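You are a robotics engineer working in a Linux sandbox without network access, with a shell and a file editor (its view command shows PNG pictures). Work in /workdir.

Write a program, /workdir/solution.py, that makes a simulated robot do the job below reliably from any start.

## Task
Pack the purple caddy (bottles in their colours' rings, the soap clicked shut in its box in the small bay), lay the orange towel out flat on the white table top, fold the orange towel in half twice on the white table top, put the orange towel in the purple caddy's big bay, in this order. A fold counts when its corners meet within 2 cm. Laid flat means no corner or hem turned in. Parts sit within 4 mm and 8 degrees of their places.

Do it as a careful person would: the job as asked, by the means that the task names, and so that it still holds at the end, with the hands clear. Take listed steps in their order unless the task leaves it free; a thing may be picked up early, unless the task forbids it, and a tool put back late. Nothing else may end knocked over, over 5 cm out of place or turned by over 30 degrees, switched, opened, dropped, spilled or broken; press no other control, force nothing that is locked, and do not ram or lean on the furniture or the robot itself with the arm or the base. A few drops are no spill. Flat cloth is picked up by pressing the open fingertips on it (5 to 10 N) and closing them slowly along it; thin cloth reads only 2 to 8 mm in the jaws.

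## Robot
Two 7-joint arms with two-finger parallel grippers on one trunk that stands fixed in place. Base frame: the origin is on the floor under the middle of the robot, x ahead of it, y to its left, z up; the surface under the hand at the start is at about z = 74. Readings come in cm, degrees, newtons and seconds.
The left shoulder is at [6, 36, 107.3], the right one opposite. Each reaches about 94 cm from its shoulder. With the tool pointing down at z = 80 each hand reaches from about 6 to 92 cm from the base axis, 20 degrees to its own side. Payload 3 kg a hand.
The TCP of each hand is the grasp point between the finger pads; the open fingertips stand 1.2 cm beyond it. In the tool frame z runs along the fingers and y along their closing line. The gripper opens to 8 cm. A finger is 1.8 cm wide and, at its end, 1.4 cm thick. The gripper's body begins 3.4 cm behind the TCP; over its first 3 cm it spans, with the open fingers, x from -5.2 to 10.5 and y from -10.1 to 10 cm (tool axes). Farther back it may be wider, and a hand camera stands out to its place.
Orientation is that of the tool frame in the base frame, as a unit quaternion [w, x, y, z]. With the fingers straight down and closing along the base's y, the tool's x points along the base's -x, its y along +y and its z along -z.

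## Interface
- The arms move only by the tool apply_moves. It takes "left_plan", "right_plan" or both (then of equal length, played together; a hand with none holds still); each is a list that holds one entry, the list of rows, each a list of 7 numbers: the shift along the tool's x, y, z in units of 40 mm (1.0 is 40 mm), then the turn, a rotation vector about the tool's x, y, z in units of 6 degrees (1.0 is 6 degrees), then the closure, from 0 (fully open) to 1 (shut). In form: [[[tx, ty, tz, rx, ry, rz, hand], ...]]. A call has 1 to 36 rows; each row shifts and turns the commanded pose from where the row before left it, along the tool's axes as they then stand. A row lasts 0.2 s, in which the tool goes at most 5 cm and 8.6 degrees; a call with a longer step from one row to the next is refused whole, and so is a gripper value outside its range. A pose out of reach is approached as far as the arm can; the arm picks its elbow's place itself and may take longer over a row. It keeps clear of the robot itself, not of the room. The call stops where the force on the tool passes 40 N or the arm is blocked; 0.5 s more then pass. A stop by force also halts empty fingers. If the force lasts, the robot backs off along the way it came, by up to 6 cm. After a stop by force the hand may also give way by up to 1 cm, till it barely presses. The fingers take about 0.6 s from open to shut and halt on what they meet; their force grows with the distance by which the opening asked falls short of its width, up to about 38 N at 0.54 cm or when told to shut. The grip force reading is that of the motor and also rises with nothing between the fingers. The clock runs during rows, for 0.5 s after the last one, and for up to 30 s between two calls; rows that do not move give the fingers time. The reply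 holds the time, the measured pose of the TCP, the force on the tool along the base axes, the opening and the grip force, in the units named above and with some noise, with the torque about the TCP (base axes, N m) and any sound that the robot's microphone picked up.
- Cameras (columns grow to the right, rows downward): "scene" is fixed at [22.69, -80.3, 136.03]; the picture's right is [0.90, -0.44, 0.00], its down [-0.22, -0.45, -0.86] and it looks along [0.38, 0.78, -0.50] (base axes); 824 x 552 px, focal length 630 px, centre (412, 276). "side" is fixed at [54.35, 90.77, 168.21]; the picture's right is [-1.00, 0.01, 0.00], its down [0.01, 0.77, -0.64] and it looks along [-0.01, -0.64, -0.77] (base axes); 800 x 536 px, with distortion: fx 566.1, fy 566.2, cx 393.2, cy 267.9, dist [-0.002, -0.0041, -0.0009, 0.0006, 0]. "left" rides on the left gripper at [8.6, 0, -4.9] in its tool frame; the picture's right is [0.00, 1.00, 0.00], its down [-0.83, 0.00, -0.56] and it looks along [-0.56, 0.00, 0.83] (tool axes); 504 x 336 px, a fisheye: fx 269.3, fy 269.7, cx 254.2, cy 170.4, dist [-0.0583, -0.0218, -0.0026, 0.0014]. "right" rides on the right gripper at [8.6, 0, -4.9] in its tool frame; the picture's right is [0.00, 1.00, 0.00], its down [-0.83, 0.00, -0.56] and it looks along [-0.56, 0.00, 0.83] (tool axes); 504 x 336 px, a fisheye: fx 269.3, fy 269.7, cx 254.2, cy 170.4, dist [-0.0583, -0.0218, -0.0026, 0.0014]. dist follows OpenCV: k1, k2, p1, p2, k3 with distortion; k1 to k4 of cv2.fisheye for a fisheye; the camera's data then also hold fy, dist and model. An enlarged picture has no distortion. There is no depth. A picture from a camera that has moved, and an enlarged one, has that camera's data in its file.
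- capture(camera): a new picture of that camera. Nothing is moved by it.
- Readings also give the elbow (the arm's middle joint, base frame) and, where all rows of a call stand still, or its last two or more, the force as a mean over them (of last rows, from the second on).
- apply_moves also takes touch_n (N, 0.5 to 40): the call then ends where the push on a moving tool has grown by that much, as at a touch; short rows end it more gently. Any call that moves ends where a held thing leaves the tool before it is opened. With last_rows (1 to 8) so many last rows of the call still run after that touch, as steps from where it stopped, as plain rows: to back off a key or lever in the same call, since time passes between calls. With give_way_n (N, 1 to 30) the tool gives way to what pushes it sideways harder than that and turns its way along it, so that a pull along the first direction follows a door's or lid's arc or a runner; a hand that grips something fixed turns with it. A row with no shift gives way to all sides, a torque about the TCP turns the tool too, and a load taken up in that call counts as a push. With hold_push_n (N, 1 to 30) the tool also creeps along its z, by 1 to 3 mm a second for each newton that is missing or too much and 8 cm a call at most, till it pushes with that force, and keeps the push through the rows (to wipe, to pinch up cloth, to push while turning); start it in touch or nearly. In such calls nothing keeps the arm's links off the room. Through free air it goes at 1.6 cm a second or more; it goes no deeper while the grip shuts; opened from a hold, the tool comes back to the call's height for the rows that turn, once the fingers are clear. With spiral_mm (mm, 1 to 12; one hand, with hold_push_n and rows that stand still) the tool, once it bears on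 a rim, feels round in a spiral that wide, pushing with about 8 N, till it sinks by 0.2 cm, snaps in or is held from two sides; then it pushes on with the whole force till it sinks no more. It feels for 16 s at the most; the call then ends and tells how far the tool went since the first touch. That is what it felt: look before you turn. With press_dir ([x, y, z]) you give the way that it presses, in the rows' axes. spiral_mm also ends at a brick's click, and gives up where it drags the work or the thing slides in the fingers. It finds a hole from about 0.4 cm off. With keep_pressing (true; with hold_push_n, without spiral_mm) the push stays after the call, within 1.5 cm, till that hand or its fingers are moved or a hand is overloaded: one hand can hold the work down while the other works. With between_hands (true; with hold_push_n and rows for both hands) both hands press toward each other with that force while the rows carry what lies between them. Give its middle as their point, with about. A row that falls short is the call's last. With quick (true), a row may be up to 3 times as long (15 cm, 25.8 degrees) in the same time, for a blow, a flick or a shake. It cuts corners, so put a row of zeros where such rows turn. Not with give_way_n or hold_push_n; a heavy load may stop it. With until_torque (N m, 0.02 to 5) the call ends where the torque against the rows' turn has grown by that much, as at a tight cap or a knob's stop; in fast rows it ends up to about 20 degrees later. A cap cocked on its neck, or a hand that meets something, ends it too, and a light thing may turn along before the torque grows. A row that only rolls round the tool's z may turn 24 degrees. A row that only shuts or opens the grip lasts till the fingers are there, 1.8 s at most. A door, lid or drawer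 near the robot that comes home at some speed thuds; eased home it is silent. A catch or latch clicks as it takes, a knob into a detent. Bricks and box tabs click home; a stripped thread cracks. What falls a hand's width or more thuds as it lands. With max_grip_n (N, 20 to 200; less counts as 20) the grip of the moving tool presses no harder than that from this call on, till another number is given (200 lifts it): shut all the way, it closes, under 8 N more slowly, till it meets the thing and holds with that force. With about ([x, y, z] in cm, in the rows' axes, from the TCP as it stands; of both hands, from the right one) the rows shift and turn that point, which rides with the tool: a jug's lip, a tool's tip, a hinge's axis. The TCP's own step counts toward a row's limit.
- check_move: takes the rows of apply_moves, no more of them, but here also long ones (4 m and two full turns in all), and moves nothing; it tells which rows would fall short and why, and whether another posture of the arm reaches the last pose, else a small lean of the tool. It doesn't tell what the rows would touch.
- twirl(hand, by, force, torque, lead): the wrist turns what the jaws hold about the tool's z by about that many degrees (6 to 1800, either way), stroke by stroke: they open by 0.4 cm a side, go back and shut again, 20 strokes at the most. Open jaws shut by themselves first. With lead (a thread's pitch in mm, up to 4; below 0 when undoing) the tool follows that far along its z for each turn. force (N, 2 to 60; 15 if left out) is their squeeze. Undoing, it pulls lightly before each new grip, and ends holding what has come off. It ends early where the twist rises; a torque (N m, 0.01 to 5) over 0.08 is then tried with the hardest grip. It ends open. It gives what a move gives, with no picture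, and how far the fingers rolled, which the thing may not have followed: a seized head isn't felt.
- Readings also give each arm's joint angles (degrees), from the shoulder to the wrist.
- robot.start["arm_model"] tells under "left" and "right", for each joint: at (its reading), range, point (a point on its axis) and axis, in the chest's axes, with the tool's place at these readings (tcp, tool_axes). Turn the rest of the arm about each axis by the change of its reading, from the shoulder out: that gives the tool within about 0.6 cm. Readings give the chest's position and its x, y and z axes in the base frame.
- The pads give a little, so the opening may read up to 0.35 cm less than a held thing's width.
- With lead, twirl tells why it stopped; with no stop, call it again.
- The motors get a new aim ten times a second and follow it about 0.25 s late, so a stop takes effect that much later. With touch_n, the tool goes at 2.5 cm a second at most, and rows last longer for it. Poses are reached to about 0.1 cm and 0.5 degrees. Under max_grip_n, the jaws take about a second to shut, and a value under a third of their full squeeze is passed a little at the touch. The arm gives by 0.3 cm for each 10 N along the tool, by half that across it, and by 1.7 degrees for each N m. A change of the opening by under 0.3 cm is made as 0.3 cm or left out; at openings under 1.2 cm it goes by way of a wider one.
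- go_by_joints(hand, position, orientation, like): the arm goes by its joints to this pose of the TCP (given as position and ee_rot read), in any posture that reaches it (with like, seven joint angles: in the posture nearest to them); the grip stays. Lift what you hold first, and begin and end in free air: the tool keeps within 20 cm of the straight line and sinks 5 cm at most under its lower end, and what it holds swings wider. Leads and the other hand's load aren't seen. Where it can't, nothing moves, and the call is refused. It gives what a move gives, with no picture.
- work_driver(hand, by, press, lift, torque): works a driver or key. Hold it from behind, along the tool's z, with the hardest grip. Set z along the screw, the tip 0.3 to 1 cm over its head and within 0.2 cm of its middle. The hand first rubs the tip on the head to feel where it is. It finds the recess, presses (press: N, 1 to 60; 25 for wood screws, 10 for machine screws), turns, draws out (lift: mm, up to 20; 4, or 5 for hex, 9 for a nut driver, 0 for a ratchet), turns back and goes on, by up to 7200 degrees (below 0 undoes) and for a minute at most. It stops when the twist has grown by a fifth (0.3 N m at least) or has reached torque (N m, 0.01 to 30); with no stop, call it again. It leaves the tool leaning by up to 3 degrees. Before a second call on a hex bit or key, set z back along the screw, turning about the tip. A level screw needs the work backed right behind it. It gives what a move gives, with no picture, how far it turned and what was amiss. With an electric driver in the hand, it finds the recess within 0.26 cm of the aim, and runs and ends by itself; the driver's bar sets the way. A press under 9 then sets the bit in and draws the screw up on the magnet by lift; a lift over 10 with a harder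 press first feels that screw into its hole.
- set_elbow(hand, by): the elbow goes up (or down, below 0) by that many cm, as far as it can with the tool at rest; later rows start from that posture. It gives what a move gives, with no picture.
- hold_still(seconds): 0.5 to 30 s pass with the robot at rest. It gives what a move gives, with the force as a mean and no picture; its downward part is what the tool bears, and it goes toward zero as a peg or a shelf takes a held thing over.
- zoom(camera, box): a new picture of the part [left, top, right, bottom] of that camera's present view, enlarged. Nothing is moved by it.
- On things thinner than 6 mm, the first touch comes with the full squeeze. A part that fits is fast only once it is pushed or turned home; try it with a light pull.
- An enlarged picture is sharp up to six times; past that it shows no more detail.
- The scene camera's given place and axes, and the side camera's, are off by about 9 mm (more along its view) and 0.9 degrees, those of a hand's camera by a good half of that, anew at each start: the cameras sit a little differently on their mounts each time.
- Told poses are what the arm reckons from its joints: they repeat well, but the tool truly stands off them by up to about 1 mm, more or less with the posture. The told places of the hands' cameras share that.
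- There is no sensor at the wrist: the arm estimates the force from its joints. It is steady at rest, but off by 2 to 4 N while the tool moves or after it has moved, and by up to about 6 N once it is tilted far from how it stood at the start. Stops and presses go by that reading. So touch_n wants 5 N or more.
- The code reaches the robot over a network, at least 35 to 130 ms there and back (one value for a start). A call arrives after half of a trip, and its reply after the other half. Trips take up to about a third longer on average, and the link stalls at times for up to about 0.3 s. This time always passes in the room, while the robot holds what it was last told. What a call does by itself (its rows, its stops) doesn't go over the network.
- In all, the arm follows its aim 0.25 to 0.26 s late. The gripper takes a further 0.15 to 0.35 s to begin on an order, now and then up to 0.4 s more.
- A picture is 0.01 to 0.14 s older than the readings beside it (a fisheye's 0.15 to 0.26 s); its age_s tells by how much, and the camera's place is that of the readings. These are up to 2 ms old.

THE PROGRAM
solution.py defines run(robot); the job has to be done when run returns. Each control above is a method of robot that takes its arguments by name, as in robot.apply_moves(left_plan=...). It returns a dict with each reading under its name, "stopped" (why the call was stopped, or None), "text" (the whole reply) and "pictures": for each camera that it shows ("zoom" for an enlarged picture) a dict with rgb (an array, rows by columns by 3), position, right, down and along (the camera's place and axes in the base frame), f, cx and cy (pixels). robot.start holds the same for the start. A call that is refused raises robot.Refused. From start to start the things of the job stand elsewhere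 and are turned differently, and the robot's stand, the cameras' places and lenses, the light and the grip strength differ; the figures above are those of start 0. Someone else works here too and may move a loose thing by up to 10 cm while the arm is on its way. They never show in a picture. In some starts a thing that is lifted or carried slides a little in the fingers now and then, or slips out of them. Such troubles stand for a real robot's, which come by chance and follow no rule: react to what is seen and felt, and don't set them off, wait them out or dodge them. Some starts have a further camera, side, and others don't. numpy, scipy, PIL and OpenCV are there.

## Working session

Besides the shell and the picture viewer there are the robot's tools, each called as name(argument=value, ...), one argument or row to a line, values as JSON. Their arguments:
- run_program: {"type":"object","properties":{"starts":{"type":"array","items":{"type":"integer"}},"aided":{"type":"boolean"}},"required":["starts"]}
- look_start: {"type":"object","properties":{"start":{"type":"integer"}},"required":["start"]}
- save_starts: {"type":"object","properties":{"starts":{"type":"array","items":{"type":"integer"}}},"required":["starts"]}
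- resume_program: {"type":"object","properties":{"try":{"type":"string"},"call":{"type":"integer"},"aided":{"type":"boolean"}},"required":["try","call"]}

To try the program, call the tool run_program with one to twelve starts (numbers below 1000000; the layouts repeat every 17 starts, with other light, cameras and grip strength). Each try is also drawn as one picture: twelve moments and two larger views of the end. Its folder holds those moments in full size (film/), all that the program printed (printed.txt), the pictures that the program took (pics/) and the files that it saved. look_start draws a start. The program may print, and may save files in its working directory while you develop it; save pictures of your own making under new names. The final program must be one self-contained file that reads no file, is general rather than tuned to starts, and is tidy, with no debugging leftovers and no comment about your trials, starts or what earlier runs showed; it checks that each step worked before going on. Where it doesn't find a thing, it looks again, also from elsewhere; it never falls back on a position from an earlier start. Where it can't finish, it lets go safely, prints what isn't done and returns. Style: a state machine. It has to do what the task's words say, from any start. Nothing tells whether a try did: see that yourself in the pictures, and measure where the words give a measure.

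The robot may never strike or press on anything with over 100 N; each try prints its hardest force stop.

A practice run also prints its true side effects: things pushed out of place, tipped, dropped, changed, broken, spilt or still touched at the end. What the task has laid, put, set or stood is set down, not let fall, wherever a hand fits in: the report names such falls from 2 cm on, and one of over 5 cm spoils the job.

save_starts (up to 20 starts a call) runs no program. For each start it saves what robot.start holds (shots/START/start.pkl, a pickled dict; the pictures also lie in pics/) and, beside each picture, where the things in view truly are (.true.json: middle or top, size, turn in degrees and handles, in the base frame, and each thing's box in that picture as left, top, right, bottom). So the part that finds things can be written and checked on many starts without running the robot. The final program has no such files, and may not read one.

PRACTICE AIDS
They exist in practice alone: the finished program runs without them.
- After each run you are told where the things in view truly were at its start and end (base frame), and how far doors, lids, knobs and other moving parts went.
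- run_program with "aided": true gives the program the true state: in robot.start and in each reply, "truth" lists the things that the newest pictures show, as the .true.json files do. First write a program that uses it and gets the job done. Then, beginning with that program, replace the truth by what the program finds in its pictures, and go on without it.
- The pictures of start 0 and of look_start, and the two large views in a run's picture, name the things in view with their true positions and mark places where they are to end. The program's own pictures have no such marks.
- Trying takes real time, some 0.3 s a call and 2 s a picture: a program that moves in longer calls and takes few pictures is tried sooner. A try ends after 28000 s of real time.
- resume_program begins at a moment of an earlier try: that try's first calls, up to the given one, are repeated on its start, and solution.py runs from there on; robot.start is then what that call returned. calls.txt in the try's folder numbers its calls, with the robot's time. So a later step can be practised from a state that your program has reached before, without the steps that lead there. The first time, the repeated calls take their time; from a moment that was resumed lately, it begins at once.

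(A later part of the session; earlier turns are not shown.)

```bash
cd /workdir; cat dev/cloth.py dev/dbg.py dev/x_setup.py dev/x_cycle.py dev/x_iron.py dev/x_stow2.py; cat variants.json; cat fq.py cy.sh
```

```text
# ------------------------------------------------------------ seeing cloth

TOWEL_LENGTH, TOWEL_WIDTH = 45.7, 27.7
CLOTH_Z = TABLE_Z + 0.4


@dataclass(frozen=True, eq=False)
class Tip:
    """A point of the towel's outline. `fill` is the cloth's share of a circle round it: a quarter at a flat corner."""
    p: np.ndarray
    inward: np.ndarray
    fill: float

    @property
    def flat(self):
        return 0.21 < self.fill < 0.34


@dataclass(frozen=True, eq=False)
class Sheet:
    """Cloth that lies as a rectangle, or nearly. Its corners go round from near right by far right to near left."""
    corners: np.ndarray

    @property
    def centre(self):
        return self.corners.mean(axis=0)

    @property
    def ahead(self):
        return unit(self.corners[1] + self.corners[2] - 2.0 * self.centre)

    @property
    def left(self):
        return direction(heading(self.ahead) + 90.0)

    @property
    def sides(self):
        """The lengths of the right, far, left and near side."""
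        return np.linalg.norm(np.roll(self.corners, -1, axis=0) - self.corners, axis=1)

    def near(self, hand):
        return self.corners[3 if hand == "left" else 0]

    def far(self, hand):
        return self.corners[2 if hand == "left" else 1]


class Cloth:
    """The towel as one view shows it from above, taken to lie at height z."""

    def __init__(self, view, low, high, z=CLOTH_Z):
        self.chart = chart = Chart(view, low - 3.0, high + 3.0, 0.2, UP * z)
        parts = chart.parts(chart.mask("orange", 0.3), 5.0, 15.0) + [np.zeros_like(chart.seen)]
        on_table = ((chart.xy > low + 0.5) & (chart.xy < high - 0.5)).all(axis=2)
        self.orange = parts[0]
        both = self.orange | self.cream(on_table & chart.seen)
        self.mask = ndimage.binary_fill_holes(~chart.grown(~chart.grown(both, 0.7), 0.7))
        self.border = chart.border(self.mask) if self.mask.any() else np.zeros((0, 2))
        self.share = self.mask.sum() * chart.cell ** 2 / (TOWEL_LENGTH * TOWEL_WIDTH)
        self.whole = not (chart.grown(self.mask, 1.0) & ~chart.seen).any()

    def cream(self, table):
        """The stripes beside the orange: they are a little warmer in colour than the table near them."""
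        chart, orange = self.chart, self.orange
        red, _, blue = cv2.split(cv2.GaussianBlur(chart.rgb, (0, 0), 0.2 / chart.cell))
        warmth = (red - blue) / (red + blue + 1.0)
        beside = chart.grown(orange, 2.5)
        bare = (table & ~beside & (chart.saturation < 0.18)).astype(np.float32)
        total, weight = (cv2.GaussianBlur(image, (0, 0), 2.0 / chart.cell) for image in (warmth * bare, bare))
        cream = table & beside & ~orange & (warmth - total / (weight + 1e-4) > 0.033)
        return chart.grown(~chart.grown(~cream, 0.45), 0.45)

    def slant(self):
        """How the stripes on top run: near 1 from near right to far left, near -1 from near left to far right."""
        inner = ~self.chart.grown(~self.mask, 1.2)
        dx, dy = (change[inner] for change in np.gradient(cv2.GaussianBlur(self.orange.astype(np.float32), (0, 0), 2.0)))
        return float(-2.0 * (dx @ dy) / (dx @ dx + dy @ dy + 1e-6))

    def tips(self):
        """The points that stick out, the sharpest first."""
        chart, found = self.chart, []
        disc = chart.disc(4.0).astype(np.float32)
        fills = cv2.filter2D((self.mask | ~chart.seen).astype(np.float32), -1, disc / disc.sum())[chart.cells(self.border)]
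        inside = chart.xy[self.mask]
        for k in np.argsort(fills):
            p = self.border[k]
            if fills[k] < 0.41 and all(norm(p - tip.p) > 5.0 for tip in found):
                near = inside[np.linalg.norm(inside - p, axis=1) < 5.0]
                found.append(Tip(p, unit(near.mean(axis=0) - p), float(fills[k])))
        return found

    def corner(self, guess, outwards, reach=7.0):
        """Where the two hems meet that face these ways near the guess; None if they don't both show."""
        points = self.border[~self.chart.grown(~self.chart.seen, 0.6)[self.chart.cells(self.border)]]
        offsets = (points - guess) @ np.transpose(outwards)
        hems = [offsets[(offsets[:, 1 - k] > -reach) & (offsets[:, 1 - k] < -1.5) & (offsets[:, k] > offsets[:, 1 - k])
                        & (offsets[:, k] < reach), k] for k in (0, 1)]
        if min(len(hem) for hem in hems) < 8:
            return None
        return guess + np.array([np.median(hem) + self.chart.cell / 2 for hem in hems]) @ outwards

    def sheet(self):
        """The four-cornered shape round the towel."""
        *_, angle = cv2.minAreaRect(self.border.astype(np.float32))
        axes = np.array([direction(wrap(angle, 90.0) + quarter) for quarter in (0.0, 90.0)])
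        corners = []
        for signs in ((-1, -1), (1, -1), (1, 1), (-1, 1)):
            outwards = axes * np.array(signs)[:, None]
            corner = self.border[np.argmax(self.border @ outwards.sum(axis=0))]
            for _ in range(2):
                found = self.corner(corner, outwards)
                corner = corner if found is None else found
            corners.append(corner)
        return Sheet(np.array(corners))

    def gap(self, point):
        """How far this point is from the towel's outline."""
        return float(np.linalg.norm(self.border - point, axis=1).min(initial=np.inf))

    def lies_as(self, width, length, short, over, blunt):
        """Whether the towel fills a rectangle of this size: its sides no more than so much short or over,
        and no corner more than so much blunt."""
        sheet = self.sheet()
        excess = sheet.sides - [width, length, width, length]
        return (self.whole and (excess > -np.array(short * 2)).all() and (excess < over * 2).all()
                and max(self.gap(corner) for corner in sheet.corners) < blunt)

# ---- development helpers
import time as _time, pickle as _pickle
_T0 = _time.time()
def log(*a):
    print('[%4.0f]' % (_time.time() - _T0), *[_r(x) for x in a], flush=True, file=_LOG)
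_LOG = open('log.txt', 'a') if __name__ != 'lib' else None
def _r(x):
    if isinstance(x, np.ndarray): return np.round(x, 2).tolist()
    if isinstance(x, (list, tuple)): return [_r(y) for y in x]
    return round(float(x), 2) if isinstance(x, (float, np.floating)) else x
def truth(rig, cam='scene'):
    r = rig.robot.capture(camera=cam)
    return {t['name']: t for t in r.get('truth', [])}
def st(rig, tag, hands=HANDS):
    log(tag, rig.state['time_s'], *[f"{h[0]} {rig.state[h+'_position']} F{rig.state[h+'_force']} w{rig.width(h)} J{np.round(rig.state[h+'_joint angles']).astype(int).tolist()}" for h in hands], rig.sounds, rig.state.get('stopped') and rig.state['stopped'][:90])
_NAMES = {'red bottle': 'rinse bottle', 'green bottle': 'shampoo bottle', 'soap': 'soap bar', 'soap box': 'soap box', 'lid': 'soap box lid', 'caddy': 'bath caddy'}
def true_of(rig, name):
    return {t['name']: t for t in rig.state.get('truth') or []}.get(_NAMES.get(name, name))
def report(rig, thing, tag):
    t = thing and true_of(rig, thing.name)
    if not t: return
    c = thing.place(UP * t['size'][2] / 2)
    log('   error', thing.name, tag, c - t['centre'], 'yaw', 0. if thing.round else wrap(thing.yaw - t['yaw'] - 90 * (thing.name == 'caddy'), 180.), 'true tilt', t.get('tilt'), 'at', t['centre'])
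_SHOWN = [0]
def show(rig, cloths, tag):
    t = true_of(rig, 'orange towel')
    ims = []
    for c in cloths:
        ch = c.chart
        im = (ch.rgb * 1.1).clip(0, 255).astype(np.uint8) // np.where(ch.seen, 1, 2).astype(np.uint8)[..., None]
        im = np.ascontiguousarray(im)
        cv2.drawContours(im, cv2.findContours(c.mask.astype(np.uint8), cv2.RETR_LIST, 1)[0], -1, (0, 0, 0), 1)
        px = lambda xy: tuple(int(v) for v in ((np.asarray(xy) - ch.low) / ch.cell)[::-1])
        for tip in c.tips(): cv2.line(im, px(tip.p), px(tip.p + 4 * tip.inward), (0, 0, 255), 2)
        for k, p in enumerate(t['own_corners'] if t else []):
            cv2.circle(im, px(ch.cast(np.array([p], float))[0]), 5, [(255, 0, 0), (0, 200, 0), (0, 160, 255), (255, 0, 255)][k], 2)
        ims.append(im[::-1, ::-1])
    _SHOWN[0] += 1
    cv2.imwrite('t%02d_%s.png' % (_SHOWN[0], tag), np.hstack(ims)[..., ::-1])
    if tag == 'over':
        c = list(cloths)[0]; s = c.sheet()
        log('  cloth', _SHOWN[0], 'share', c.share, 'whole', c.whole, 'sides', s.sides, 'gaps', [c.gap(p) for p in s.corners], 'corners', s.corners,
            'TRUE', t and (t.get('lies_open'), t['top_z'], t['own_corners']))
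def true_corners(rig, tag):
    t = true_of(rig, 'orange towel')
    if t: log('   TRUE', tag, t['own_corners'], t.get('lies_open'), t['top_z'])

def setup(robot, folder):
    job = Job(robot); rig, world = job.rig, job.world
    rig.mounts, world.low, world.high, p, yaw, world.rings = _pickle.load(open(f'/workdir/runs/{folder}/world.pkl', 'rb'))
    world.caddy = CADDY.standing(p, yaw); world.loose = {}; world.towel = []
    job.surveyed = job.clicked = job.packed = True
    job.fingers.holding = [h for h in HANDS if rig.opening[h] == 0.0]
    return job

import json as _json
def corners_of(rig, cam='scene'):
    return np.array(truth(rig, cam)['orange towel']['own_corners'])
_Z = [0]
def peek(rig, p, tag, size=16.0):
    v = View(rig.robot.start['pictures']['scene'] if 'scene' in rig.robot.start['pictures'] else rig.robot.capture(camera='scene')['pictures']['scene'])
    px, _ = v.project(np.array(p)); r = size * v.focal[0] / norm(v.p - p)
    z = rig.robot.zoom(camera='scene', box=[int(px[0] - r), int(px[1] - r * .7), int(px[0] + r), int(px[1] + r * .7)])
    _Z[0] += 1
    cv2.imwrite('z%02d.png' % _Z[0], z['pictures']['zoom']['rgb'][..., ::-1])
    t = [t for t in z['truth'] if t['name'] == 'orange towel'][0]['own_corners']
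    log(tag, rig.pose('left').p, t)

def variant():
    todo = _json.load(open('/workdir/variants.json'))
    _json.dump(todo[1:], open('/workdir/variants.json', 'w'))
    log('VARIANT', todo[0])
    return todo[0]


def spread(t):
    return max(norm((a - b)[:2]) for a in t for b in t)

def run(robot):
    V = variant()
    job = setup(robot, V.get('world', '041_start10')); rig, sp, f, fo = job.rig, job.spreading, job.fingers, job.folding
    hand, out = 'right', []; f.holding = []; rig.opening['left'] = 8.0
    f.travel({"left": f.aside("left")})
    for k in range(V.get('n', 2)):
        f.travel({hand: f.lookout(hand)})
        sheet = f.look(hand, CLOTH_Z + 1.0).sheet()
        u, v = sheet.left, sheet.ahead
        t0 = corners_of(rig)
        pose = Pose(at(sheet.near('right') + V['a'] * u + V['b'] * v, TOUCH_Z), heading(u) + V['spin'])
        f.travel({hand: pose.at_height(FREE_Z)})
        lean = V.get('lean', [0, 0]); 
        f.pinch({hand: replace(pose, lean=lean[0] * u + lean[1] * v)}, V.get('W', 8.0), V.get('sink', 0.25))
        jaws = rig.width(hand)
        see = (lambda tag: peek(rig, at(pose.p[:2] + (11.6 - V['a']) * u, (rig.aim[hand].p[2] + 72) / 2), tag, 20.0)) if V.get('see') and k == 0 else (lambda tag: None)
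        see('pinched')
        path = [Pose(at(pose.p[:2] + du * u + dv * v, TABLE_Z + z), pose.yaw) for du, dv, z in V['path']]
        f.carry([{hand: path[0]}], 1.5); rig.wait(1.0); see('lifted')
        f.carry([{hand: q} for q in path[1:-1]], 1.0)
        rig.move({hand: path[-1]}, 0.4, touch_n=V.get('touch', 6.0))
        st(rig, 'down', [hand]); see('down')
        t1 = corners_of(rig)
        if V.get('up'): rig.go({hand: rig.aim[hand].raised(V['up'])})
        f.open([hand], V.get('W', 8.0), V.get('rows', 4))
        if V.get('sweep'):
            q = rig.aim[hand]; rig.go({hand: [q.moved(at(du * u + dv * v, z)) for du, dv, z in V['sweep']]}, 0.4)
        f.lift_off([hand]); see('end')
        r = truth(rig)['orange towel']; t = np.array(r['own_corners'])
        out.append([jaws, spread(t0), spread(t1), spread(t), r.get('lies_open'), r['top_z']])
        log('cycle', out[-1], t - at(t.mean(axis=0), 74))
        if spread(t) > 4: break
    log('RESULT', V, out)

def open_along(rig, hand, opening, shift, rows):
    a, w0 = rig.aim[hand], max(rig.width(hand), 0.0); plan = []
    for k in range(rows):
        rig.opening[hand] = w0 + (opening - w0) * (k + 1) / rows
        plan.append(rig.row(hand, a.moved(shift * k / rows), a.moved(shift * (k + 1) / rows)))
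    rig.play({hand: plan}); rig.aim[hand] = a.moved(shift)

def run(robot):
    V = variant()
    job = setup(robot, V.get('world', '041_start10')); rig, sp, f, fo = job.rig, job.spreading, job.fingers, job.folding
    hand = 'right'; f.holding = []; rig.opening['left'] = 8.0
    f.travel({"left": f.aside("left")})
    f.travel({hand: f.lookout(hand)})
    sheet = f.look(hand, CLOTH_Z + 1.0).sheet()
    u, v = sheet.left, sheet.ahead
    t = corners_of(rig); order = np.argsort(t[:, 2])
    for op in V['ops']:
        c = t[order[0], :2] - 0.8 * u
        pose = Pose(at(c + op['a'] * u + op['b'] * v, TOUCH_Z), heading(u) + 90.0)
        f.travel({hand: pose.at_height(FREE_Z)})
        jaws = 0
        if op['op'] == 'iron':
            rig.opening[hand] = 0.0
            rig.go({hand: pose.raised(5.0)})
            if 'z' in op: rig.move({hand: pose.at_height(op['z'])}, 0.5)
            else: f.feel_down(hand, 6.0)
            jaws = rig.pose(hand).p[2]
            open_along(rig, hand, 8.0, at(-4.0 * u, 0.0), 10)
        else:
            f.pinch({hand: replace(pose, lean=op.get('lean', 8.0) * u)}, op.get('W', 6.5), op.get('sink', 0.6))
            jaws = rig.width(hand)
            path = [Pose(at(pose.p[:2] + du * u, TABLE_Z + z), pose.yaw, op.get('lean2', 0.0) * u) for du, z in [[21,27],[21,23],[18,21.5],[1.5,6.0],[0,3]]]
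            f.carry([{hand: path[0]}], 2.0)
            f.carry([{hand: q} for q in path[1:-1]], 1.5)
            rig.move({hand: path[-1]}, 0.4, touch_n=6.0)
            if op.get('up'): rig.go({hand: rig.aim[hand].raised(op['up'])})
            if op.get('along'): open_along(rig, hand, 8.0, at(-op['along'] * u, 0.0), 10); f.holding = []
            else: f.open([hand], op.get('open', 6.5), op.get('rows', 4))
            if op.get('sweep'):
                q = rig.aim[hand]; rig.go({hand: [q.moved(at(du * u, z)) for du, z in op['sweep']]}, 0.4)
        f.lift_off([hand])
        r = truth(rig)['orange towel']; t = np.array(r['own_corners'])
        log('cycle', str(op).replace("'", '').replace(' ', ''), jaws, (t[order] - t[order[0]])[1:], r['top_z'])
        if op.get('see'): peek(rig, at(c + 8 * u + 6 * v, 75), 'end', 14.)

def spread(t):
    return max(norm((a - b)[:2]) for a in t for b in t)

def run(robot):
    V = variant()
    job = setup(robot, V.get('world', '041_start10')); rig, sp, f, fo = job.rig, job.spreading, job.fingers, job.folding
    f.holding = []; rig.opening['left'] = 8.0
    if V.get('fold'):
        fo.second(f.look('left', CLOTH_Z + 0.5).sheet())
    sheet = f.overview(CLOTH_Z + 1.0).sheet()
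    t0 = corners_of(rig)
    bay = job.world.caddy.place(BIG_BAY)
    if V.get('see'):
        carry = f.carry
        def seen(stations, step):
            if step > 1.2: return carry(stations, step)
            for s in stations: carry([s], step); peek(rig, bay + [0, 0, 4], 'lay', 20.)
        f.carry = seen
    fo.stow(sheet)
    peek(rig, bay + [0, 0, 2], 'end', 20.)
    fo.check_stowed()
    r = truth(rig)['orange towel']; t = np.array(r['own_corners'])
    log('cycle', spread(t0), spread(t), r.get('lies_open'), r['top_z'], t - at(t.mean(axis=0), 74.5), t.mean(axis=0) - bay)
[]import sys,re,numpy as np,itertools
def spread(c): 
    c=np.array(c); return max(np.linalg.norm(a[:2]-b[:2]) for a,b in itertools.combinations(c,2)), max(np.linalg.norm(a-b) for a,b in itertools.combinations(c,2))
for s in sys.argv[2:]:
    print('==',s); state=None; seen=False
    for l in open(f'runs/{sys.argv[1]}_start{s}/log.txt'):
        l=l[7:].strip()
        if l.startswith('STATE'):
            if l.split()[1]!='JUDGE_TOWEL': state=l.split()[1]
            seen=False
        if state in('FOLD','STOW') and l.startswith('pinched'): print('   ',state,'jaws',re.findall(r' w(\S+)',l),end='')
        if state=='FOLD' and l.startswith('cloth') and not seen and 'TRUE' in l:
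            m=re.search(r'share (\S+).*sides (\[.*?\]).*TRUE \[.*?(\[\[.*\]\])\]',l)
            if not m: print(l); continue
            seen=True; c=np.array(eval(m[3]))
            if float(m[1])>0.38:
                o=c[np.argsort(c[:,1])]; r,lf=o[:2],o[2:]
                d=[p[np.argmax(p[:,2])]-p[np.argmin(p[:,2])] for p in (lf,r)]
                print(' strip',m[2],'top-bottom L',np.round(d[0],1),'%.1f'%np.linalg.norm(d[0]),'R',np.round(d[1],1),'%.1f'%np.linalg.norm(d[1]))
            else:
                o=c[np.argsort(c[:,2])]
                print(' packet',m[2],'%.2f %.2f'%spread(c),np.round(o[1:]-o[0],1).tolist())
        if l.startswith('TRUE stowed'):
            c=np.array(eval(re.search(r'(\[\[.*\]\])',l)[1])); o=c[np.argsort(c[:,2])]
            print(' stowed %.2f %.2f'%spread(c),np.round(o[1:]-o[0],1).tolist())
        if l.startswith('stowed'): print(' ',l[l.index(']]')+2:],end='')
#!/bin/bash
f=""; for r in "$@"; do sed -E 's/ J\[[^]]*\]//g; s/, /,/g' runs/${r}_start*/log.txt | grep "cycle\|VARI" | cut -c8-230; f="$f $(ls runs/${r}_start*/z*.png 2>/dev/null)"; done; rm -f /tmp/m.png; python3 mont.py /tmp/m.png 4 400 $f
```

```bash
cd /workdir; cat dev/hands.py dev/packing.py dev/world.py
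```

```text
# --------------------------------------------------------------- the hands

GATE = {h: Pose(np.array([30.0, 48.0 * SIDE[h], 110.0]), 10.0 * SIDE[h]) for h in HANDS}
PARK = {h: Pose(np.array([18.0, 70.0 * SIDE[h], 110.0]), 30.0 * SIDE[h]) for h in HANDS}
FREE_Z = 93.0                 # an empty hand passes over everything at this height


class Hands:
    """Moves over the table, and taking and setting down rigid things."""

    def __init__(self, rig, world):
        self.rig, self.world = rig, world
        self.loads = {}               # hand: the thing that it holds

    def over_table(self, pose):
        """The nearest pose in which the hand can turn without passing the table's left edge."""
        return replace(pose, p=np.minimum(pose.p, [np.inf, self.world.high[1] - 9.0, np.inf]))

    def route(self, hand, goal):
        """Up, round and down to the goal."""
        start = self.rig.aim[hand]
        across = arc(hand, self.over_table(start), self.over_table(goal), 8)
        return [pose.at_height(max(pose.p[2], FREE_Z)) for pose in [start] + across + [goal]] + [goal]

    def travel(self, hand, goal):
        rig = self.rig
        if self.parked(hand):
            rig.go({hand: GATE[hand]})
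        if abs(rig.arms[hand].posture(rig.aim[hand]) - rig.joints(hand)).max() > 60.0:
            rig.go({hand: self.route(hand, self.home(hand))})
            rig.untwist(hand)
        rig.go({hand: self.route(hand, goal)})

    def home(self, hand):
        """A pose high over the table's near side in which the arm is at ease."""
        y = np.clip(self.rig.aim[hand].p[1], *sorted((SIDE[hand] * 5.0, SIDE[hand] * 45.0)))
        return Pose(np.array([45.0, min(y, self.world.high[1] - 18.0), 106.0]))

    def parked(self, hand):
        return norm(self.rig.aim[hand].p - PARK[hand].p) < 10.0

    def park(self, hand):
        if not self.parked(hand):
            self.travel(hand, GATE[hand])
            self.rig.go({hand: PARK[hand]})

    def take_turn(self, hand):
        self.park(OTHER[hand])

    def take(self, name, plan_for):
        """Grips the thing, following it if it has been moved; returns the transfer that it was taken for."""
        rig, world = self.rig, self.world
        for _ in range(5):
            thing = world.loose[name]
            plan = plan_for(thing)
            hand, load = plan.hand, Load.of(thing, plan.take)
            log('take', name, hand, 'score', plan.score, plan.take.p, plan.take.yaw, plan.take.lean, '->', plan.put.p, plan.put.yaw, plan.put.lean)  # DBG
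            self.take_turn(hand)
            rig.opening[hand] = FULL_OPENING
            self.travel(hand, plan.take.at_height(max(thing.hull[:, 2].max() + 6.5, 86.0)))
            found = world.follow(rig.look(hand), name, 12.0)
            report(rig, found, 'before the grip')  # DBG
            if found is None:
                raise Setback(f"the {name} is not where it was")
            in_place = norm(found.centre - thing.centre) < 1.0 and (thing.round or abs(wrap(found.yaw - thing.yaw, 180.0)) < 10.0)
            if in_place and self.grasp(hand, found, load.pose_for(found, plan.take)):
                self.loads[hand] = load
                del world.loose[name]
                return plan
            self.let_go(hand)
        raise Setback(f"the {name} does not let itself be taken")

    def grasp(self, hand, thing, pose):
        """Feels the open fingers down round the thing and shuts them; tells whether they hold it."""
        rig, width = self.rig, grip_width(thing, pose)
        rig.opening[hand] = width + PLAY_TO_TAKE
        rig.go({hand: pose.at_height(thing.hull[:, 2].max() + TIP + 1.0)})
        if rig.move({hand: pose}, 0.5, touch_n=8.0):
            st(rig, 'MISS met something', [hand])  # DBG
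            return False
        rig.settle(hand, pose)
        rig.grip({hand: 0.0})
        st(rig, 'gripped' if abs(rig.width(hand) - width) < 0.4 else 'MISS', [hand])  # DBG
        return abs(rig.width(hand) - width) < 0.4

    def check_grip(self, hand, width, name):
        if abs(self.rig.width(hand) - width) > 0.4:
            raise Setback(f"the jaws read {self.rig.width(hand):.1f} cm, not {width:.1f}, round the {name}")

    def carry(self, hand, goal, margin=1.8):
        """Lifts the load clear of all that is on its way and brings it to hover over the goal."""
        rig, load, width = self.rig, self.loads[hand], self.rig.width(hand)
        start, goal = rig.aim[hand], unwound(hand, goal)
        spin = goal.yaw - start.yaw
        ends = [self.over_table(pose) if abs(spin) > 15.0 else pose for pose in (start, goal)]
        way = self.world.low_way(hand, load.thing, ends[0].p[:2], ends[1].p[:2])
        shares = np.linspace(0.0, 1.0, max(len(way), 2 + int(abs(spin) / 7.0)))
        way = np.array([np.interp(shares, np.linspace(0.0, 1.0, len(way)), column) for column in way.T]).T
        poses = [start] + [replace(start.spun(s * spin), p=at(xy, start.p[2])) for s, xy in zip(shares, way)] + [goal]
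        poses = [start] + [a.toward(b, s) for a, b in zip(poses, poses[1:])
                           for s in np.linspace(0.0, 1.0, 2 + int(norm(b.p[:2] - a.p[:2]) / 3.0 + norm(b.lean - a.lean) / 8.0))[1:]]
        obstacles = self.world.obstacles()
        clouds = [np.vstack([hand_points(pose, width), load.at(pose).hull]) for pose in poses]
        height = margin + max(pose.p[2] + (obstacles.ground(cloud, 1.5) - cloud[:, 2]).max() for pose, cloud in zip(poses, clouds))
        log('   carry', len(poses), 'height', height - start.p[2])  # DBG
        rig.go({hand: [pose.at_height(height) for pose in poses]}, 2.5)
        self.check_grip(hand, width, load.thing.name)

    def lower(self, hand, pose, force=8.0, margin=1.8):
        """Carries the load over its place and feels it down; returns by how much it stayed too high."""
        rig, width = self.rig, self.rig.width(hand)
        self.carry(hand, pose, margin)
        rig.settle(hand, pose.at_height(rig.aim[hand].p[2]))
        for _ in range(3):
            rig.move({hand: rig.aim[hand].at_height(pose.p[2] - 0.4)}, 0.3, touch_n=force)
            st(rig, 'lowered', [hand])  # DBG
            if rig.pose(hand).p[2] - pose.p[2] < 0.9:
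                break
        self.check_grip(hand, width, self.loads[hand].thing.name)
        return rig.pose(hand).p[2] - pose.p[2]

    def release(self, hand):
        """Opens the fingers and draws them up; returns the thing where it was left."""
        rig = self.rig
        thing = self.loads.pop(hand).at(rig.pose(hand))
        rig.grip({hand: max(grip_width(thing, rig.pose(hand)), rig.width(hand)) + PLAY_TO_LEAVE})
        rig.go({hand: rig.aim[hand].at_height(max(thing.hull[:, 2].max() + 6.5, 86.0))}, 3.0)
        rig.opening[hand] = FULL_OPENING
        return thing

    def let_go(self, hand):
        """Sets down what the hand may still hold, on a free spot, and leaves the hand open and clear."""
        rig, world = self.rig, self.world
        if hand in self.loads:
            load = self.loads[hand]
            thing = load.at(rig.aim[hand])
            if rig.width(hand) > 1.5:
                spot = world.free_spots(thing, thing.centre)[0]
                pose = load.pose_for(thing.on_table(), rig.aim[hand]) if thing.R[2, 2] > 0.8 else rig.aim[hand]
                pose = pose.moved(at(spot - thing.centre, TABLE_Z - load.at(pose).hull[:, 2].min()))
                self.lower(hand, pose, 6.0, 3.0)
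            world.loose[thing.name] = self.release(hand)
        elif rig.aim[hand].p[2] < FREE_Z:
            rig.grip({hand: rig.width(hand) + 1.0})
            rig.go({hand: rig.aim[hand].at_height(FREE_Z)}, 3.0)
        rig.opening[hand] = FULL_OPENING

    def poke(self, thing):
        """Brings a hand over the thing; returns it and its pose with the fingertips on the thing's top."""
        obstacles, top = self.world.obstacles(thing.name), at(thing.centre, thing.hull[:, 2].max() + TIP)

        def ease(option):
            hand, pose = option
            room = min(reach_margin(hand, pose.raised(6.0)), obstacles.clearance(hand_points(pose, 1.0)), 1.5)
            return room - 0.5 * self.parked(hand) - 0.001 * abs(wrap(pose.yaw - self.rig.aim[hand].yaw))
        hand, pose = max(((hand, leaned_out(hand, top, thing.yaw + spin)) for hand in HANDS
                          for spin in np.arange(0.0, 360.0, 45.0)), key=lambda option: ease(option) - 0.1 * norm(option[1].lean))
        self.take_turn(hand)
        if norm(self.rig.aim[hand].p - pose.p) > 8.0 or abs(wrap(pose.yaw - self.rig.aim[hand].yaw)) > 10.0:
            self.travel(hand, pose.raised(6.0))
        return hand, pose

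    def drag(self, thing):
        """Draws a thing that is hemmed in toward free room, with the fingertips pressed on its top."""
        rig = self.rig
        pull = 5.0 * unit(at(self.world.free_spots(thing, (thing.centre + HANDY) / 2)[0] - thing.centre, 0.0))
        hand, pose = self.poke(thing)
        rig.opening[hand] = 1.0
        rig.go({hand: [pose.raised(5.0), pose.raised(2.0)]}, 1.0)
        if rig.move({hand: pose.raised(-2.0)}, 0.3, touch_n=6.0):
            rig.move({hand: [rig.aim[hand].raised(-0.1), rig.aim[hand].moved(pull - 0.1 * UP)]}, 0.4, touch_n=15.0)


# ------------------------------------------------------------------ packing

# The lid fits too closely to be set straight down. It goes on corner first and draws the box into line as it levels.
# Each stage: where that corner is, along, across and above its seat, and how much higher the next corners are.
LID_CORNER = np.array([4.1, 2.5, 0.0])
LID_STAGES = ((0.3, 0.3, 1.3, 1.0), (0.3, 0.3, 0.0, 1.0), (0.3, 0.3, 0.0, 1.0), (0.05, 0.05, 0.0, 0.95), (0.0, 0.0, 0.05, 0.6),
              (-0.4, 0.0, 0.05, 0.55), (-0.4, -0.4, 0.05, 0.55), (-0.6, -0.4, 0.05, 0.45), (-0.6, -0.7, 0.05, 0.4),
              (-0.8, -0.7, 0.05, 0.3), (-0.8, -0.95, 0.05, 0.2), (-0.9, -1.05, 0.1, 0.0))


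class Packing:
    """The steps that fill the caddy."""

    def __init__(self, rig, world, hands):
        self.rig, self.world, self.hands = rig, world, hands
        self.lid_turn = 0.0           # which corner of the lid goes first

    def plan_for(self, thing):
        world = self.world
        plan = world.transfer(thing, world.goal(thing))
        if plan is None:
            box_blocked = thing.name in (SOAP.name, LID.name) and world.can_take(thing)
            self.hands.drag(world.loose[BOX.name] if box_blocked else thing)
            raise Setback(f"there was no room to move the {thing.name}")
        return plan

    def fetch(self, name):
        """Gets a loose thing into a hand that can put it in its place, by way of stops on the table where needed.
        Returns that hand and its pose at the place."""
        world, hands = self.world, self.hands
        for _ in range(5):
            plan = hands.take(name, self.plan_for)
            if norm(plan.goal.p - world.goal(plan.goal).p) < 0.1:
                return plan.hand, plan.put
            hands.lower(plan.hand, plan.put, 6.0)
            world.loose[name] = hands.release(plan.hand)
        raise Setback(f"the {name} does not get nearer to its place")

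    def lookouts(self, hand, pose, lead):
        """Poses beside this one from which the load's place shows; first those within reach, over the table and over low ground."""
        world, load = self.world, self.hands.loads[hand]
        ahead, aside = (at(unit(pose.R[:2, k]), 0.0) for k in (0, 1))
        shifts = [-lead * ahead] + [side * (load.thing.size[1] + 2.0) * aside - 0.5 * lead * ahead for side in (-1, 1)]
        obstacles = world.obstacles()

        def drawbacks(hover):
            inside = min((hover.p[:2] - world.low).min(), (world.high - hover.p[:2]).min())
            return (reach_margin(hand, hover.raised(5.0)) < 0.5, inside < 4.5,
                    max(obstacles.ground(load.at(hover).hull, 1.5).max(), TABLE_Z + 5.0))
        return sorted((pose.moved(shift) for shift in shifts), key=drawbacks)

    def sight_place(self, hand, pose, lead, find):
        """Hovers beside the load's place and has `find` note where that is now; returns the pose there."""
        hands, load = self.hands, self.hands.loads[hand]
        for choice, margin in ((0, 1.8), (1, 1.8), (0, 6.0)):
            hands.carry(hand, self.lookouts(hand, pose, lead)[choice], margin)
            before = self.world.goal(load.thing)
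            if find(self.rig.look(hand), load.at(self.rig.pose(hand))):
                goal = self.world.goal(load.thing)
                pose = load.pose_for(goal, pose)
                if norm(goal.p - before.p) < 1.0:
                    return pose
        raise Setback(f"the place for the {load.thing.name} is not where it was")

    def find_ring(self, view, bottle):
        world = self.world
        top = world.goal(bottle).p + UP * RING_HEIGHT
        found, shown = ring_at(view, bottle.colour, top, 1.0)
        log('   ring', found - top, shown)  # DBG
        if shown > 0.4:
            world.caddy = world.caddy.nudged(np.r_[found - top, np.zeros(3)])
            report(self.rig, world.caddy, 'by ring')  # DBG
        return shown > 0.4

    def find_box(self, view, load=None):
        found = self.world.follow(view, BOX.name, 12.0, load)
        report(self.rig, found, 'as target')  # DBG
        return found is not None

    def insert(self, hand, pose, lift=0.0):
        """Lowers the load into its place and lets go of it there."""
        name = self.hands.loads[hand].thing.name
        high = self.hands.lower(hand, pose)
        log('   stays high by', high)  # DBG
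        if high > 1.4:
            raise Setback(f"the {name} does not go into its place")
        self.rig.go({hand: self.rig.aim[hand].raised(lift)})
        self.world.loose[name] = self.hands.release(hand)

    def confirm(self, thing, view, tolerance):
        if self.world.off_place(thing, [view]) > tolerance:
            raise Setback(f"the {thing.name} is not in its place")

    def arrived(self, name):
        thing = self.world.loose[name]
        return thing.R[2, 2] > 0.99 and norm(thing.p - self.world.goal(thing).p) < 0.7

    def bottle(self, bottle):
        world = self.world
        if not self.arrived(bottle.name):
            hand, pose = self.fetch(bottle.name)
            self.insert(hand, self.sight_place(hand, pose, 4.8, self.find_ring))
            self.confirm(bottle, self.rig.look(hand), 1.3)
        del world.loose[bottle.name]
        world.packed[bottle.name] = bottle

    def soap(self):
        world = self.world
        if not self.arrived(SOAP.name):
            hand, pose = self.fetch(SOAP.name)
            self.insert(hand, self.sight_place(hand, pose, 3.0, self.find_box), 0.15)
            view = self.rig.look(hand)
            self.find_box(view)
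            self.confirm(SOAP, view, 0.8)
        del world.loose[SOAP.name]
        world.loose[BOX.name] = replace(world.loose[BOX.name], cap=FILLED_BOX.cap)

    def lid(self):
        rig, world, hands = self.rig, self.world, self.hands
        hand, pose = self.fetch(LID.name)
        pose = self.sight_place(hand, pose, 3.0, self.find_box)
        hands.carry(hand, pose)
        self.lid_turn += 180.0
        seat, load = world.goal(LID).nudged(np.r_[np.zeros(5), self.lid_turn]), hands.loads[hand]
        path = []
        for *shift, rise in LID_STAGES:
            R = seat.R @ turn(np.degrees([-rise / 2 / LID_CORNER[1], rise / 2 / LID_CORNER[0], 0.0]))
            path.append(load.pose_for(replace(seat, p=seat.place(LID_CORNER + shift) - R @ LID_CORNER, R=R), pose))
        rig.go({hand: path[0]})
        rig.settle(hand, path[0])
        rig.sounds = ""
        stopped = rig.move({hand: path[1:]}, 0.17, touch_n=16.0) or not rig.move({hand: rig.aim[hand].raised(-0.9)}, 0.2, touch_n=6.0)
        high = rig.pose(hand).p[2] - pose.p[2]
        st(rig, f'hooked, high {high:.2f}', [hand])  # DBG
        hands.check_grip(hand, LID.size[1], LID.name)
        if stopped or abs(high) > 0.22:
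            raise Setback("the lid does not go down on the box")
        lid = hands.release(hand)
        world.loose[BOX.name] = SHUT_BOX.standing(at(lid.p, TABLE_Z), lid.yaw)

    def click(self):
        """Presses on the lid till it is heard to snap."""
        rig, world, hands = self.rig, self.world, self.hands
        for force in (26.0, 35.0):
            box = world.loose[BOX.name]
            hand, top = hands.poke(box)
            if world.follow(rig.look(hand), BOX.name, 12.0) is None or norm(world.loose[BOX.name].p - box.p) > 1.0:
                raise Setback("the soap box is not where it was")
            rig.opening[hand] = 1.0
            rig.go({hand: [top.raised(4.0), top.raised(1.2)]}, 2.0)
            rig.move({hand: top.raised(-1.9)}, 0.2, touch_n=force)
            st(rig, 'pressed', [hand])  # DBG
            rig.go({hand: top.raised(6.0)})
            rig.opening[hand] = FULL_OPENING
            if "snap" in rig.sounds or "click" in rig.sounds:
                return
        raise Setback("the lid was not heard to click")

    def box(self):
        self.insert(*self.fetch(BOX.name))
        box = self.world.loose[BOX.name]
        self.world.loose[BOX.name] = replace(BOX_IN_BAY, p=box.p, R=box.R)

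    def check(self, views, tolerance):
        """Notes which things sit in their places in the caddy, and the others as loose."""
        world = self.world
        offs = {bottle: world.off_place(bottle, views, 2) for bottle in BOTTLES}
        offs[BOX_IN_BAY] = world.off_place(BOX_IN_BAY, views)
        log('   true box', true_of(self.rig, BOX.name) and true_of(self.rig, BOX.name)['centre'], 'goal', world.goal(BOX).p)  # DBG
        for thing, off in offs.items():
            if off < tolerance:
                world.loose.pop(thing.name, None)
                world.packed[thing.name] = thing
            elif world.packed.pop(thing.name, None) is not None:
                world.loose[thing.name] = world.goal(thing)
        strays = [thing.name for thing, off in offs.items() if off > 1.5]
        if strays:
            raise Setback("not in its place in the caddy: " + ", ".join(strays))


# --------------------------------------------------------------- the table

HANDY = np.array([48.0, 0.0, TABLE_Z])       # both hands reach this part of the table with ease


class World:
    """Where the table and the things on it were last seen."""

    def __init__(self):
        self.low, self.high = np.array([15.0, -90.0]), np.array([115.0, 90.0])
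        self.caddy = None
        self.rings = {}               # colour: place in the caddy
        self.loose = {}               # name: thing that is not in its place yet
        self.packed = {}              # name: thing that is in the caddy
        self.towel = []               # clouds of points round the towel

    def goal(self, thing):
        """The thing as it is to stand in the end."""
        if thing.round:
            return thing.standing(self.caddy.place(self.rings[thing.colour]), 0.0)
        if thing.name == BOX.name:
            return thing.standing(self.caddy.place(SMALL_BAY), self.caddy.yaw + 90.0)
        box = self.loose[BOX.name]
        return thing.standing(box.place(UP * (SOAP_SEAT if thing.name == SOAP.name else LID_SEAT)), box.yaw)

    def things(self, *but):
        every = list(self.loose.values()) + [self.goal(thing) for thing in self.packed.values()]
        return [thing for thing in every if thing.name not in but]

    def lookalikes(self, thing):
        """What else has this thing's colour and is not right under or over it."""
        rings = [Thing("ring", colour, RING, p=self.caddy.place(place)) for colour, place in self.rings.items()]
        return [other for other in self.things(thing.name) + rings
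                if other.colour == thing.colour and norm((other.centre - thing.centre)[:2]) > 2.0]

    def obstacles(self, *but):
        clouds = [self.caddy.place(part) for part in CADDY_PARTS]
        for thing in self.things(*but):
            clouds += [thing.points] if thing.cap is None else [thing.points, thing.place(thing.cap)]
        return Obstacles(clouds + self.towel, self.high[1])

    def grid(self, cell):
        """Places all over the table, and how far each is from its edge."""
        x, y = (np.arange(low + cell, high - cell, cell) for low, high in zip(self.low, self.high))
        places = lattice(x, y).reshape(len(x), len(y), 2)
        return places, np.minimum(places - self.low, self.high - places).min(axis=2)

    def free_spots(self, thing, near):
        """Places on the table with room round them, those close to `near` first."""
        places, inside = self.grid(3.0)
        spots = places[inside > 7.0]
        gaps = self.obstacles(thing.name).beside(spots).min(axis=1).clip(max=10.0)
        cost = np.linalg.norm(spots - near[:2], axis=1) - 3.0 * gaps
        return [at(spots[k], TABLE_Z) for k in np.argsort(cost) if gaps[k] > thing.size[0] / 2 + 2.0]

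    def low_way(self, hand, thing, start, end):
        """A way for a carried thing that keeps off the table's edge and goes round what it would have to pass over."""
        places, inside = self.grid(2.0)
        ground = self.obstacles().ground(places.reshape(-1, 2), thing.size[0] / 2 + 2.5).reshape(inside.shape)
        spokes = places - SHOULDER[hand][:2]
        radius, across = np.linalg.norm(spokes, axis=2), -SIDE[hand] * np.degrees(np.arctan2(spokes[..., 1], spokes[..., 0]))
        strain = np.maximum.reduce([radius - 74.0, 29.0 - radius, across - 64.0, 0.0 * radius])
        return cheapest_way(places, 0.8 * (ground - TABLE_Z) + 0.3 * (8.0 - inside).clip(0.0) + 3.0 * strain, start, end)

    def transfer(self, thing, goal):
        """The next step toward the goal: all the way, or to a stop from where a hand can go on. None if there is none."""
        if not thing.upright:
            return self.righting(thing)
        into_box = thing.name in (SOAP.name, LID.name)
        round_thing, round_goal = self.obstacles(thing.name), self.obstacles(thing.name, BOX.name * into_box)
        direct = best_transfer(thing, goal, round_thing, round_goal, PITCHES[:5])
        if direct is not None and direct.score > 0.5:
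            return direct
        options = [] if direct is None else [(direct.score + 1.0, direct)]
        for spot in self.free_spots(thing, HANDY)[:24:2]:
            for yaw in (0.0,) if thing.round else (0.0, 90.0, 45.0, 135.0):
                stop = thing.standing(spot, yaw)
                second = best_transfer(stop, goal, round_thing, round_goal, PITCHES[:3])
                first = second and best_transfer(thing, stop, round_thing, round_thing)
                if first and norm(spot - thing.p) + abs(wrap(yaw - thing.yaw, 180.0)) * (not thing.round) > 5.0:
                    options.append((min(first.score, second.score) + 0.1 * (first.score + second.score), first))
            if options and max(score for score, _ in options) > 3.0:
                break
        return max(options, key=lambda option: option[0])[1] if options else None

    def can_take(self, thing):
        obstacles = self.obstacles(thing.name)
        return any(best_hold(hand, thing, pitch, PLAY_TO_TAKE, obstacles)[0] > 0.0
                   for hand in HANDS for pitch in (0.0, -20.0, 20.0))

    def righting(self, thing):
        """The step that stands a fallen thing up, or that first lays a bottle where there is room for that."""
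        obstacles = self.obstacles(thing.name)
        spots = self.free_spots(thing, (thing.centre + 2.0 * HANDY) / 3.0)[:120:4]
        stops = [(thing.standing(spot, thing.yaw), RIGHTING_PITCHES) for spot in spots]
        if thing.round:
            stops += [(thing.lying(spot + UP * thing.size[0] / 2, yaw), (-90.0, 90.0))
                      for spot in spots[:6] for yaw in (180.0, 90.0, -90.0)]
        ways = (best_transfer(thing, stop, obstacles, obstacles, pitches) for stop, pitches in stops)
        return next((way for way in ways if way is not None and way.score > 0.5), None)

    def follow(self, view, name, reach, load=None):
        """Looks for a loose thing within reach of its last place and notes the new one; None if it is not seen."""
        thing = self.loose[name]
        hiders = self.lookalikes(thing) + ([load] if load else [])
        allowed = 0.27 if thing.p[2] > TABLE_Z + 0.3 else 0.17          # its colour shines on the walls of a bay
        for span in sorted({2.0, reach}):
            for outline in outlines(view, thing, span, hiders)[:2]:
                found, misfit = fitted(thing, [outline])
                if norm(found.p - thing.p) > 1.0 or misfit > 0.08:
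                    found, misfit = min((found, misfit), fitted_any_way_round(found, [outline]), key=lambda fit: fit[1])
                log('   follow', name, 'whole', outline.whole, 'misfit', misfit, 'moved', found.p - thing.p)  # DBG
                if misfit < allowed and outline.whole > (0.3 if norm(found.p - thing.p) < 1.0 else 0.9):
                    self.loose[name] = found
                    return found
        return None

    def off_place(self, thing, views, witnesses=1):
        """How far the thing is from its goal, where so many views have to show it. A ring leaves no play."""
        goal = self.goal(thing)
        log('   shown', thing.name, [shown_share(view, goal) for view in views])  # DBG
        if np.mean(sorted(shown_share(view, goal) for view in views)[-witnesses:]) < 0.72:
            return np.inf
        if thing.round:
            return 0.0
        seen = [outline for view in views for outline in outlines(view, goal, 2.0, self.lookalikes(goal))[:1]]
        found, misfit = fitted(goal, seen) if seen else (goal, np.inf)
        log('   placed', thing.name, [len(o.normals) for o in seen], misfit, found.p - goal.p, wrap(found.yaw - goal.yaw))  # DBG
        return np.inf if misfit > 0.25 or abs(wrap(found.yaw - goal.yaw, 180.0)) > 6.0 else norm(found.p - goal.p)
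```

```bash
cd /workdir; grep -n "def hand_points" -A22 dev/plan.py; for r in 072 073 076; do sed -E 's/ J\[[^]]*\]//g; s/, /,/g' runs/${r}_start*/log.txt | grep -v "^\[ *[0-9]*\] *cloth" | cut -c1-220 | head -24; done; nproc; free -g | head -2
```

```text
14:def hand_points(pose, opening):
15-    """Points over the hand and the wrist."""
16-    fingers = [lattice([-0.9, 0.9], [side * (opening / 2 + y) for side in (-1, 1) for y in (0.0, thick)], [z])
17-               for z, thick in ((TIP, 1.4), (-1.0, 2.0), (-3.0, 3.0))]
18-    return np.vstack([HAND_BODY] + fingers) @ pose.R.T + pose.p
19-
20-
21-class Obstacles:
22-    """Upright prisms round the given clouds of points, the table under them and the room to its left."""
23-
24-    def __init__(self, clouds, left_edge):
25-        self.extents = np.array([(cloud[:, :2] @ BEARINGS).max(axis=0) for cloud in clouds])
26-        self.tops = np.array([cloud[:, 2].max() for cloud in clouds])
27-        self.left_edge = left_edge
28-
29-    def beside(self, points):
30-        """How far each point is from each prism, as seen from above."""
31-        return ((points[:, :2] @ BEARINGS)[:, None] - self.extents).max(axis=2)
32-
33-    def ground(self, points, radius):
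34-        """The greatest height of anything within that radius of each point."""
35-        return np.where(self.beside(points) < radius, self.tops, TABLE_Z).max(axis=1)
36-
[   0] VARIANT {'a': 2.5,'b': 6.8,'spin': 90,'lean': [8,0],'W': 6.5,'sink': 0.6,'see': 1,'n': 2,'path': [[21,0,28],[21,0,23],[18,0,21.5],[1.5,0,6.0],[0,0,3]]}
[  28] pressed 701.0 r [54.57,-22.69,76.19] F[-0.2,-0.7,6.4] w6.44  None
[  46] pinched 707.1 r [54.71,-22.36,77.14] F[-0.3,2.4,4.2] w1.48  None
[  48] pinched [31.99,42.0,107.98] [[49.9,-26.1,75.8],[48.5,-23.7,79.0],[49.8,-25.3,75.0],[49.3,-25.8,75.9]]
[  69] lifted [32.0,41.99,107.98] [[48.8,-5.6,100.9],[47.4,-3.1,103.7],[48.8,-4.9,100.0],[48.2,-5.2,101.0]]
[ 100] down 723.6 r [54.5,-22.51,77.8] F[1.2,0.6,2.5] w1.4  stopped in row 9 (right hand): the force on the tool changed by as much as was asked; the 
[ 101] down [31.98,42.0,107.98] [[50.0,-26.6,76.8],[48.3,-23.9,79.7],[49.9,-26.0,75.9],[49.3,-26.3,76.9]]
[ 125] end [32.01,41.99,107.98] [[49.2,-29.5,75.4],[48.8,-27.5,76.3],[49.0,-28.2,74.3],[49.0,-28.9,74.8]]
[ 126] cycle [1.48,1.3,3.14,2.04,0.26,78.3] [[0.2,-0.98,1.4],[-0.2,1.02,2.3],[0.0,0.32,0.3],[0.0,-0.38,0.8]]
[ 148] pressed 752.1 r [54.68,-25.0,76.13] F[-1.1,-0.3,2.6] w6.51  None
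[ 165] pinched 757.9 r [54.95,-24.79,76.91] F[-0.6,1.2,3.1] w1.52  None
[ 211] down 773.9 r [54.67,-25.07,77.18] F[1.0,-0.1,5.7] w1.48  None
[ 245] cycle [1.52,2.04,3.27,2.18,0.26,77.9] [[0.43,-1.02,1.4],[-0.17,1.07,2.0],[-0.07,0.17,0.3],[-0.17,-0.23,1.0]]
[ 245] RESULT {'a': 2.5,'b': 6.8,'spin': 90,'lean': [8,0],'W': 6.5,'sink': 0.6,'see': 1,'n': 2,'path': [[21,0,28],[21,0,23],[18,0,21.5],[1.5,0,6.0],[0,0,3]]} [[1.48,1.3,3.14,2.04,0.26,78.3],[1.52,2.04,3.27,2.18,0.26,77.9
[   0] VARIANT {'a': 2.5,'b': 3.5,'spin': 90,'lean': [8,0],'W': 6.5,'sink': 0.6,'see': 1,'n': 2,'path': [[21,3,28],[21,3,23],[18,3,21.5],[1.5,0,6.0],[0,0,3]]}
[  22] pressed 700.9 r [51.24,-22.82,76.15] F[-1.6,0.8,7.1] w6.47  None
[  34] pinched 706.0 r [51.56,-22.71,76.64] F[0.8,2.1,4.0] w1.48  None
[  35] pinched [31.99,41.99,107.99] [[49.3,-24.3,75.2],[50.1,-23.1,79.7],[48.8,-23.0,74.7],[48.7,-24.1,75.5]]
[  55] lifted [32.0,41.98,107.99] [[50.8,-3.4,100.9],[51.8,-1.8,105.1],[50.3,-2.2,100.1],[50.1,-3.3,101.1]]
[  81] down 722.4 r [51.24,-22.88,77.22] F[1.5,0.9,3.8] w1.36  None
[  83] down [31.99,41.99,107.98] [[49.0,-24.6,76.1],[49.9,-22.8,80.4],[48.5,-23.4,75.3],[48.3,-24.4,76.3]]
[  95] end [32.0,41.98,107.98] [[49.6,-28.9,75.0],[49.3,-26.9,76.3],[48.6,-27.3,74.3],[49.0,-28.4,74.8]]
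[  96] cycle [1.48,1.3,2.19,2.02,0.26,78.2] [[0.48,-1.02,1.0],[0.17,0.98,2.3],[-0.52,0.57,0.3],[-0.12,-0.52,0.8]]
[ 112] pressed 750.8 r [51.51,-24.33,76.24] F[-0.5,1.4,10.3] w6.47  None
[ 126] pinched 756.3 r [51.85,-24.38,76.72] F[0.1,1.7,2.1] w1.25  None
[ 166] down 772.4 r [51.42,-24.42,77.11] F[1.1,2.0,4.4] w1.21  None
[ 191] cycle [1.25,2.02,1.2,2.47,0.27,78.0] [[0.35,-1.08,1.0],[0.35,0.82,2.6],[-0.95,1.02,0.5],[0.25,-0.78,0.5]]
[ 191] RESULT {'a': 2.5,'b': 3.5,'spin': 90,'lean': [8,0],'W': 6.5,'sink': 0.6,'see': 1,'n': 2,'path': [[21,3,28],[21,3,23],[18,3,21.5],[1.5,0,6.0],[0,0,3]]} [[1.48,1.3,2.19,2.02,0.26,78.2],[1.25,2.02,1.2,2.47,0.27,78.0]
[   0] VARIANT {'ops': [{'op': 'iron','a': 9,'b': 3.5},{'op': 'carry','a': 2.5,'b': 6.0,'see': 1},{'op': 'iron','a': 9,'b': 3.5,'see': 1},{'op': 'carry','a': 2.5,'b': 6.0,'open': 4,'rows': 1,'sweep': [[-3.5,0.3],[-7,1.0]
[  31] cycle {op:iron,a:9,b:3.5} 76.75 [[-0.2,-0.5,0.7],[0.2,-1.3,1.1],[0.5,-0.1,1.7]] 77.9
[  42] pressed 714.1 r [54.28,-25.63,76.13] F[-0.9,0.6,4.8] w6.51  None
[  62] pinched 720.4 r [54.39,-25.82,76.63] F[0.7,0.4,1.9] w1.36  None
[ 119] cycle {op:carry,a:2.5,b:6.0,see:1} 1.36 [[7.3,-9.2,-1.6],[1.3,-11.3,-1.6],[1.5,-11.2,-1.0]] 78.7
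[ 120] end [31.99,42.01,107.96] [[48.5,-27.4,74.3],[48.7,-27.3,74.9],[47.2,-16.1,75.9],[54.5,-25.3,74.3]]
[ 147] cycle {op:iron,a:9,b:3.5,see:1} 76.55 [[8.6,-7.4,-1.8],[2.9,-10.3,-1.8],[3.1,-10.2,-1.2]] 78.9
[ 148] end [31.98,42.01,107.96] [[51.7,-34.1,74.3],[51.9,-34.0,74.9],[48.8,-23.8,76.1],[57.4,-31.2,74.3]]
[ 164] pressed 758.2 r [54.71,-21.88,77.29] F[-1.1,-0.3,10.3] w6.47  None
[ 184] pinched 763.8 r [54.84,-21.94,77.46] F[0.9,-0.3,0.8] w1.99  None
[ 278] cycle {op:carry,a:2.5,b:6.0,open:4,rows:1,sweep:[[-3.5,0.3],[-7,1.0]],see:1} 1.99 [[3.9,5.7,-3.9],[1.5,2.8,-3.8],[1.0,-2.0,-3.9]] 81.1
[ 279] end [31.99,42.01,107.96] [[50.8,-27.5,74.4],[50.3,-32.3,74.3],[49.3,-30.3,78.2],[53.2,-24.6,74.3]]
[ 309] cycle {op:iron,a:9,b:5} 76.96 [[4.0,4.9,-4.8],[2.0,3.2,-4.8],[1.4,0.6,-4.8]] 82.4
2
               total        used        free      shared  buff/cache   available
Mem:               3           0           3           0           0           3
```

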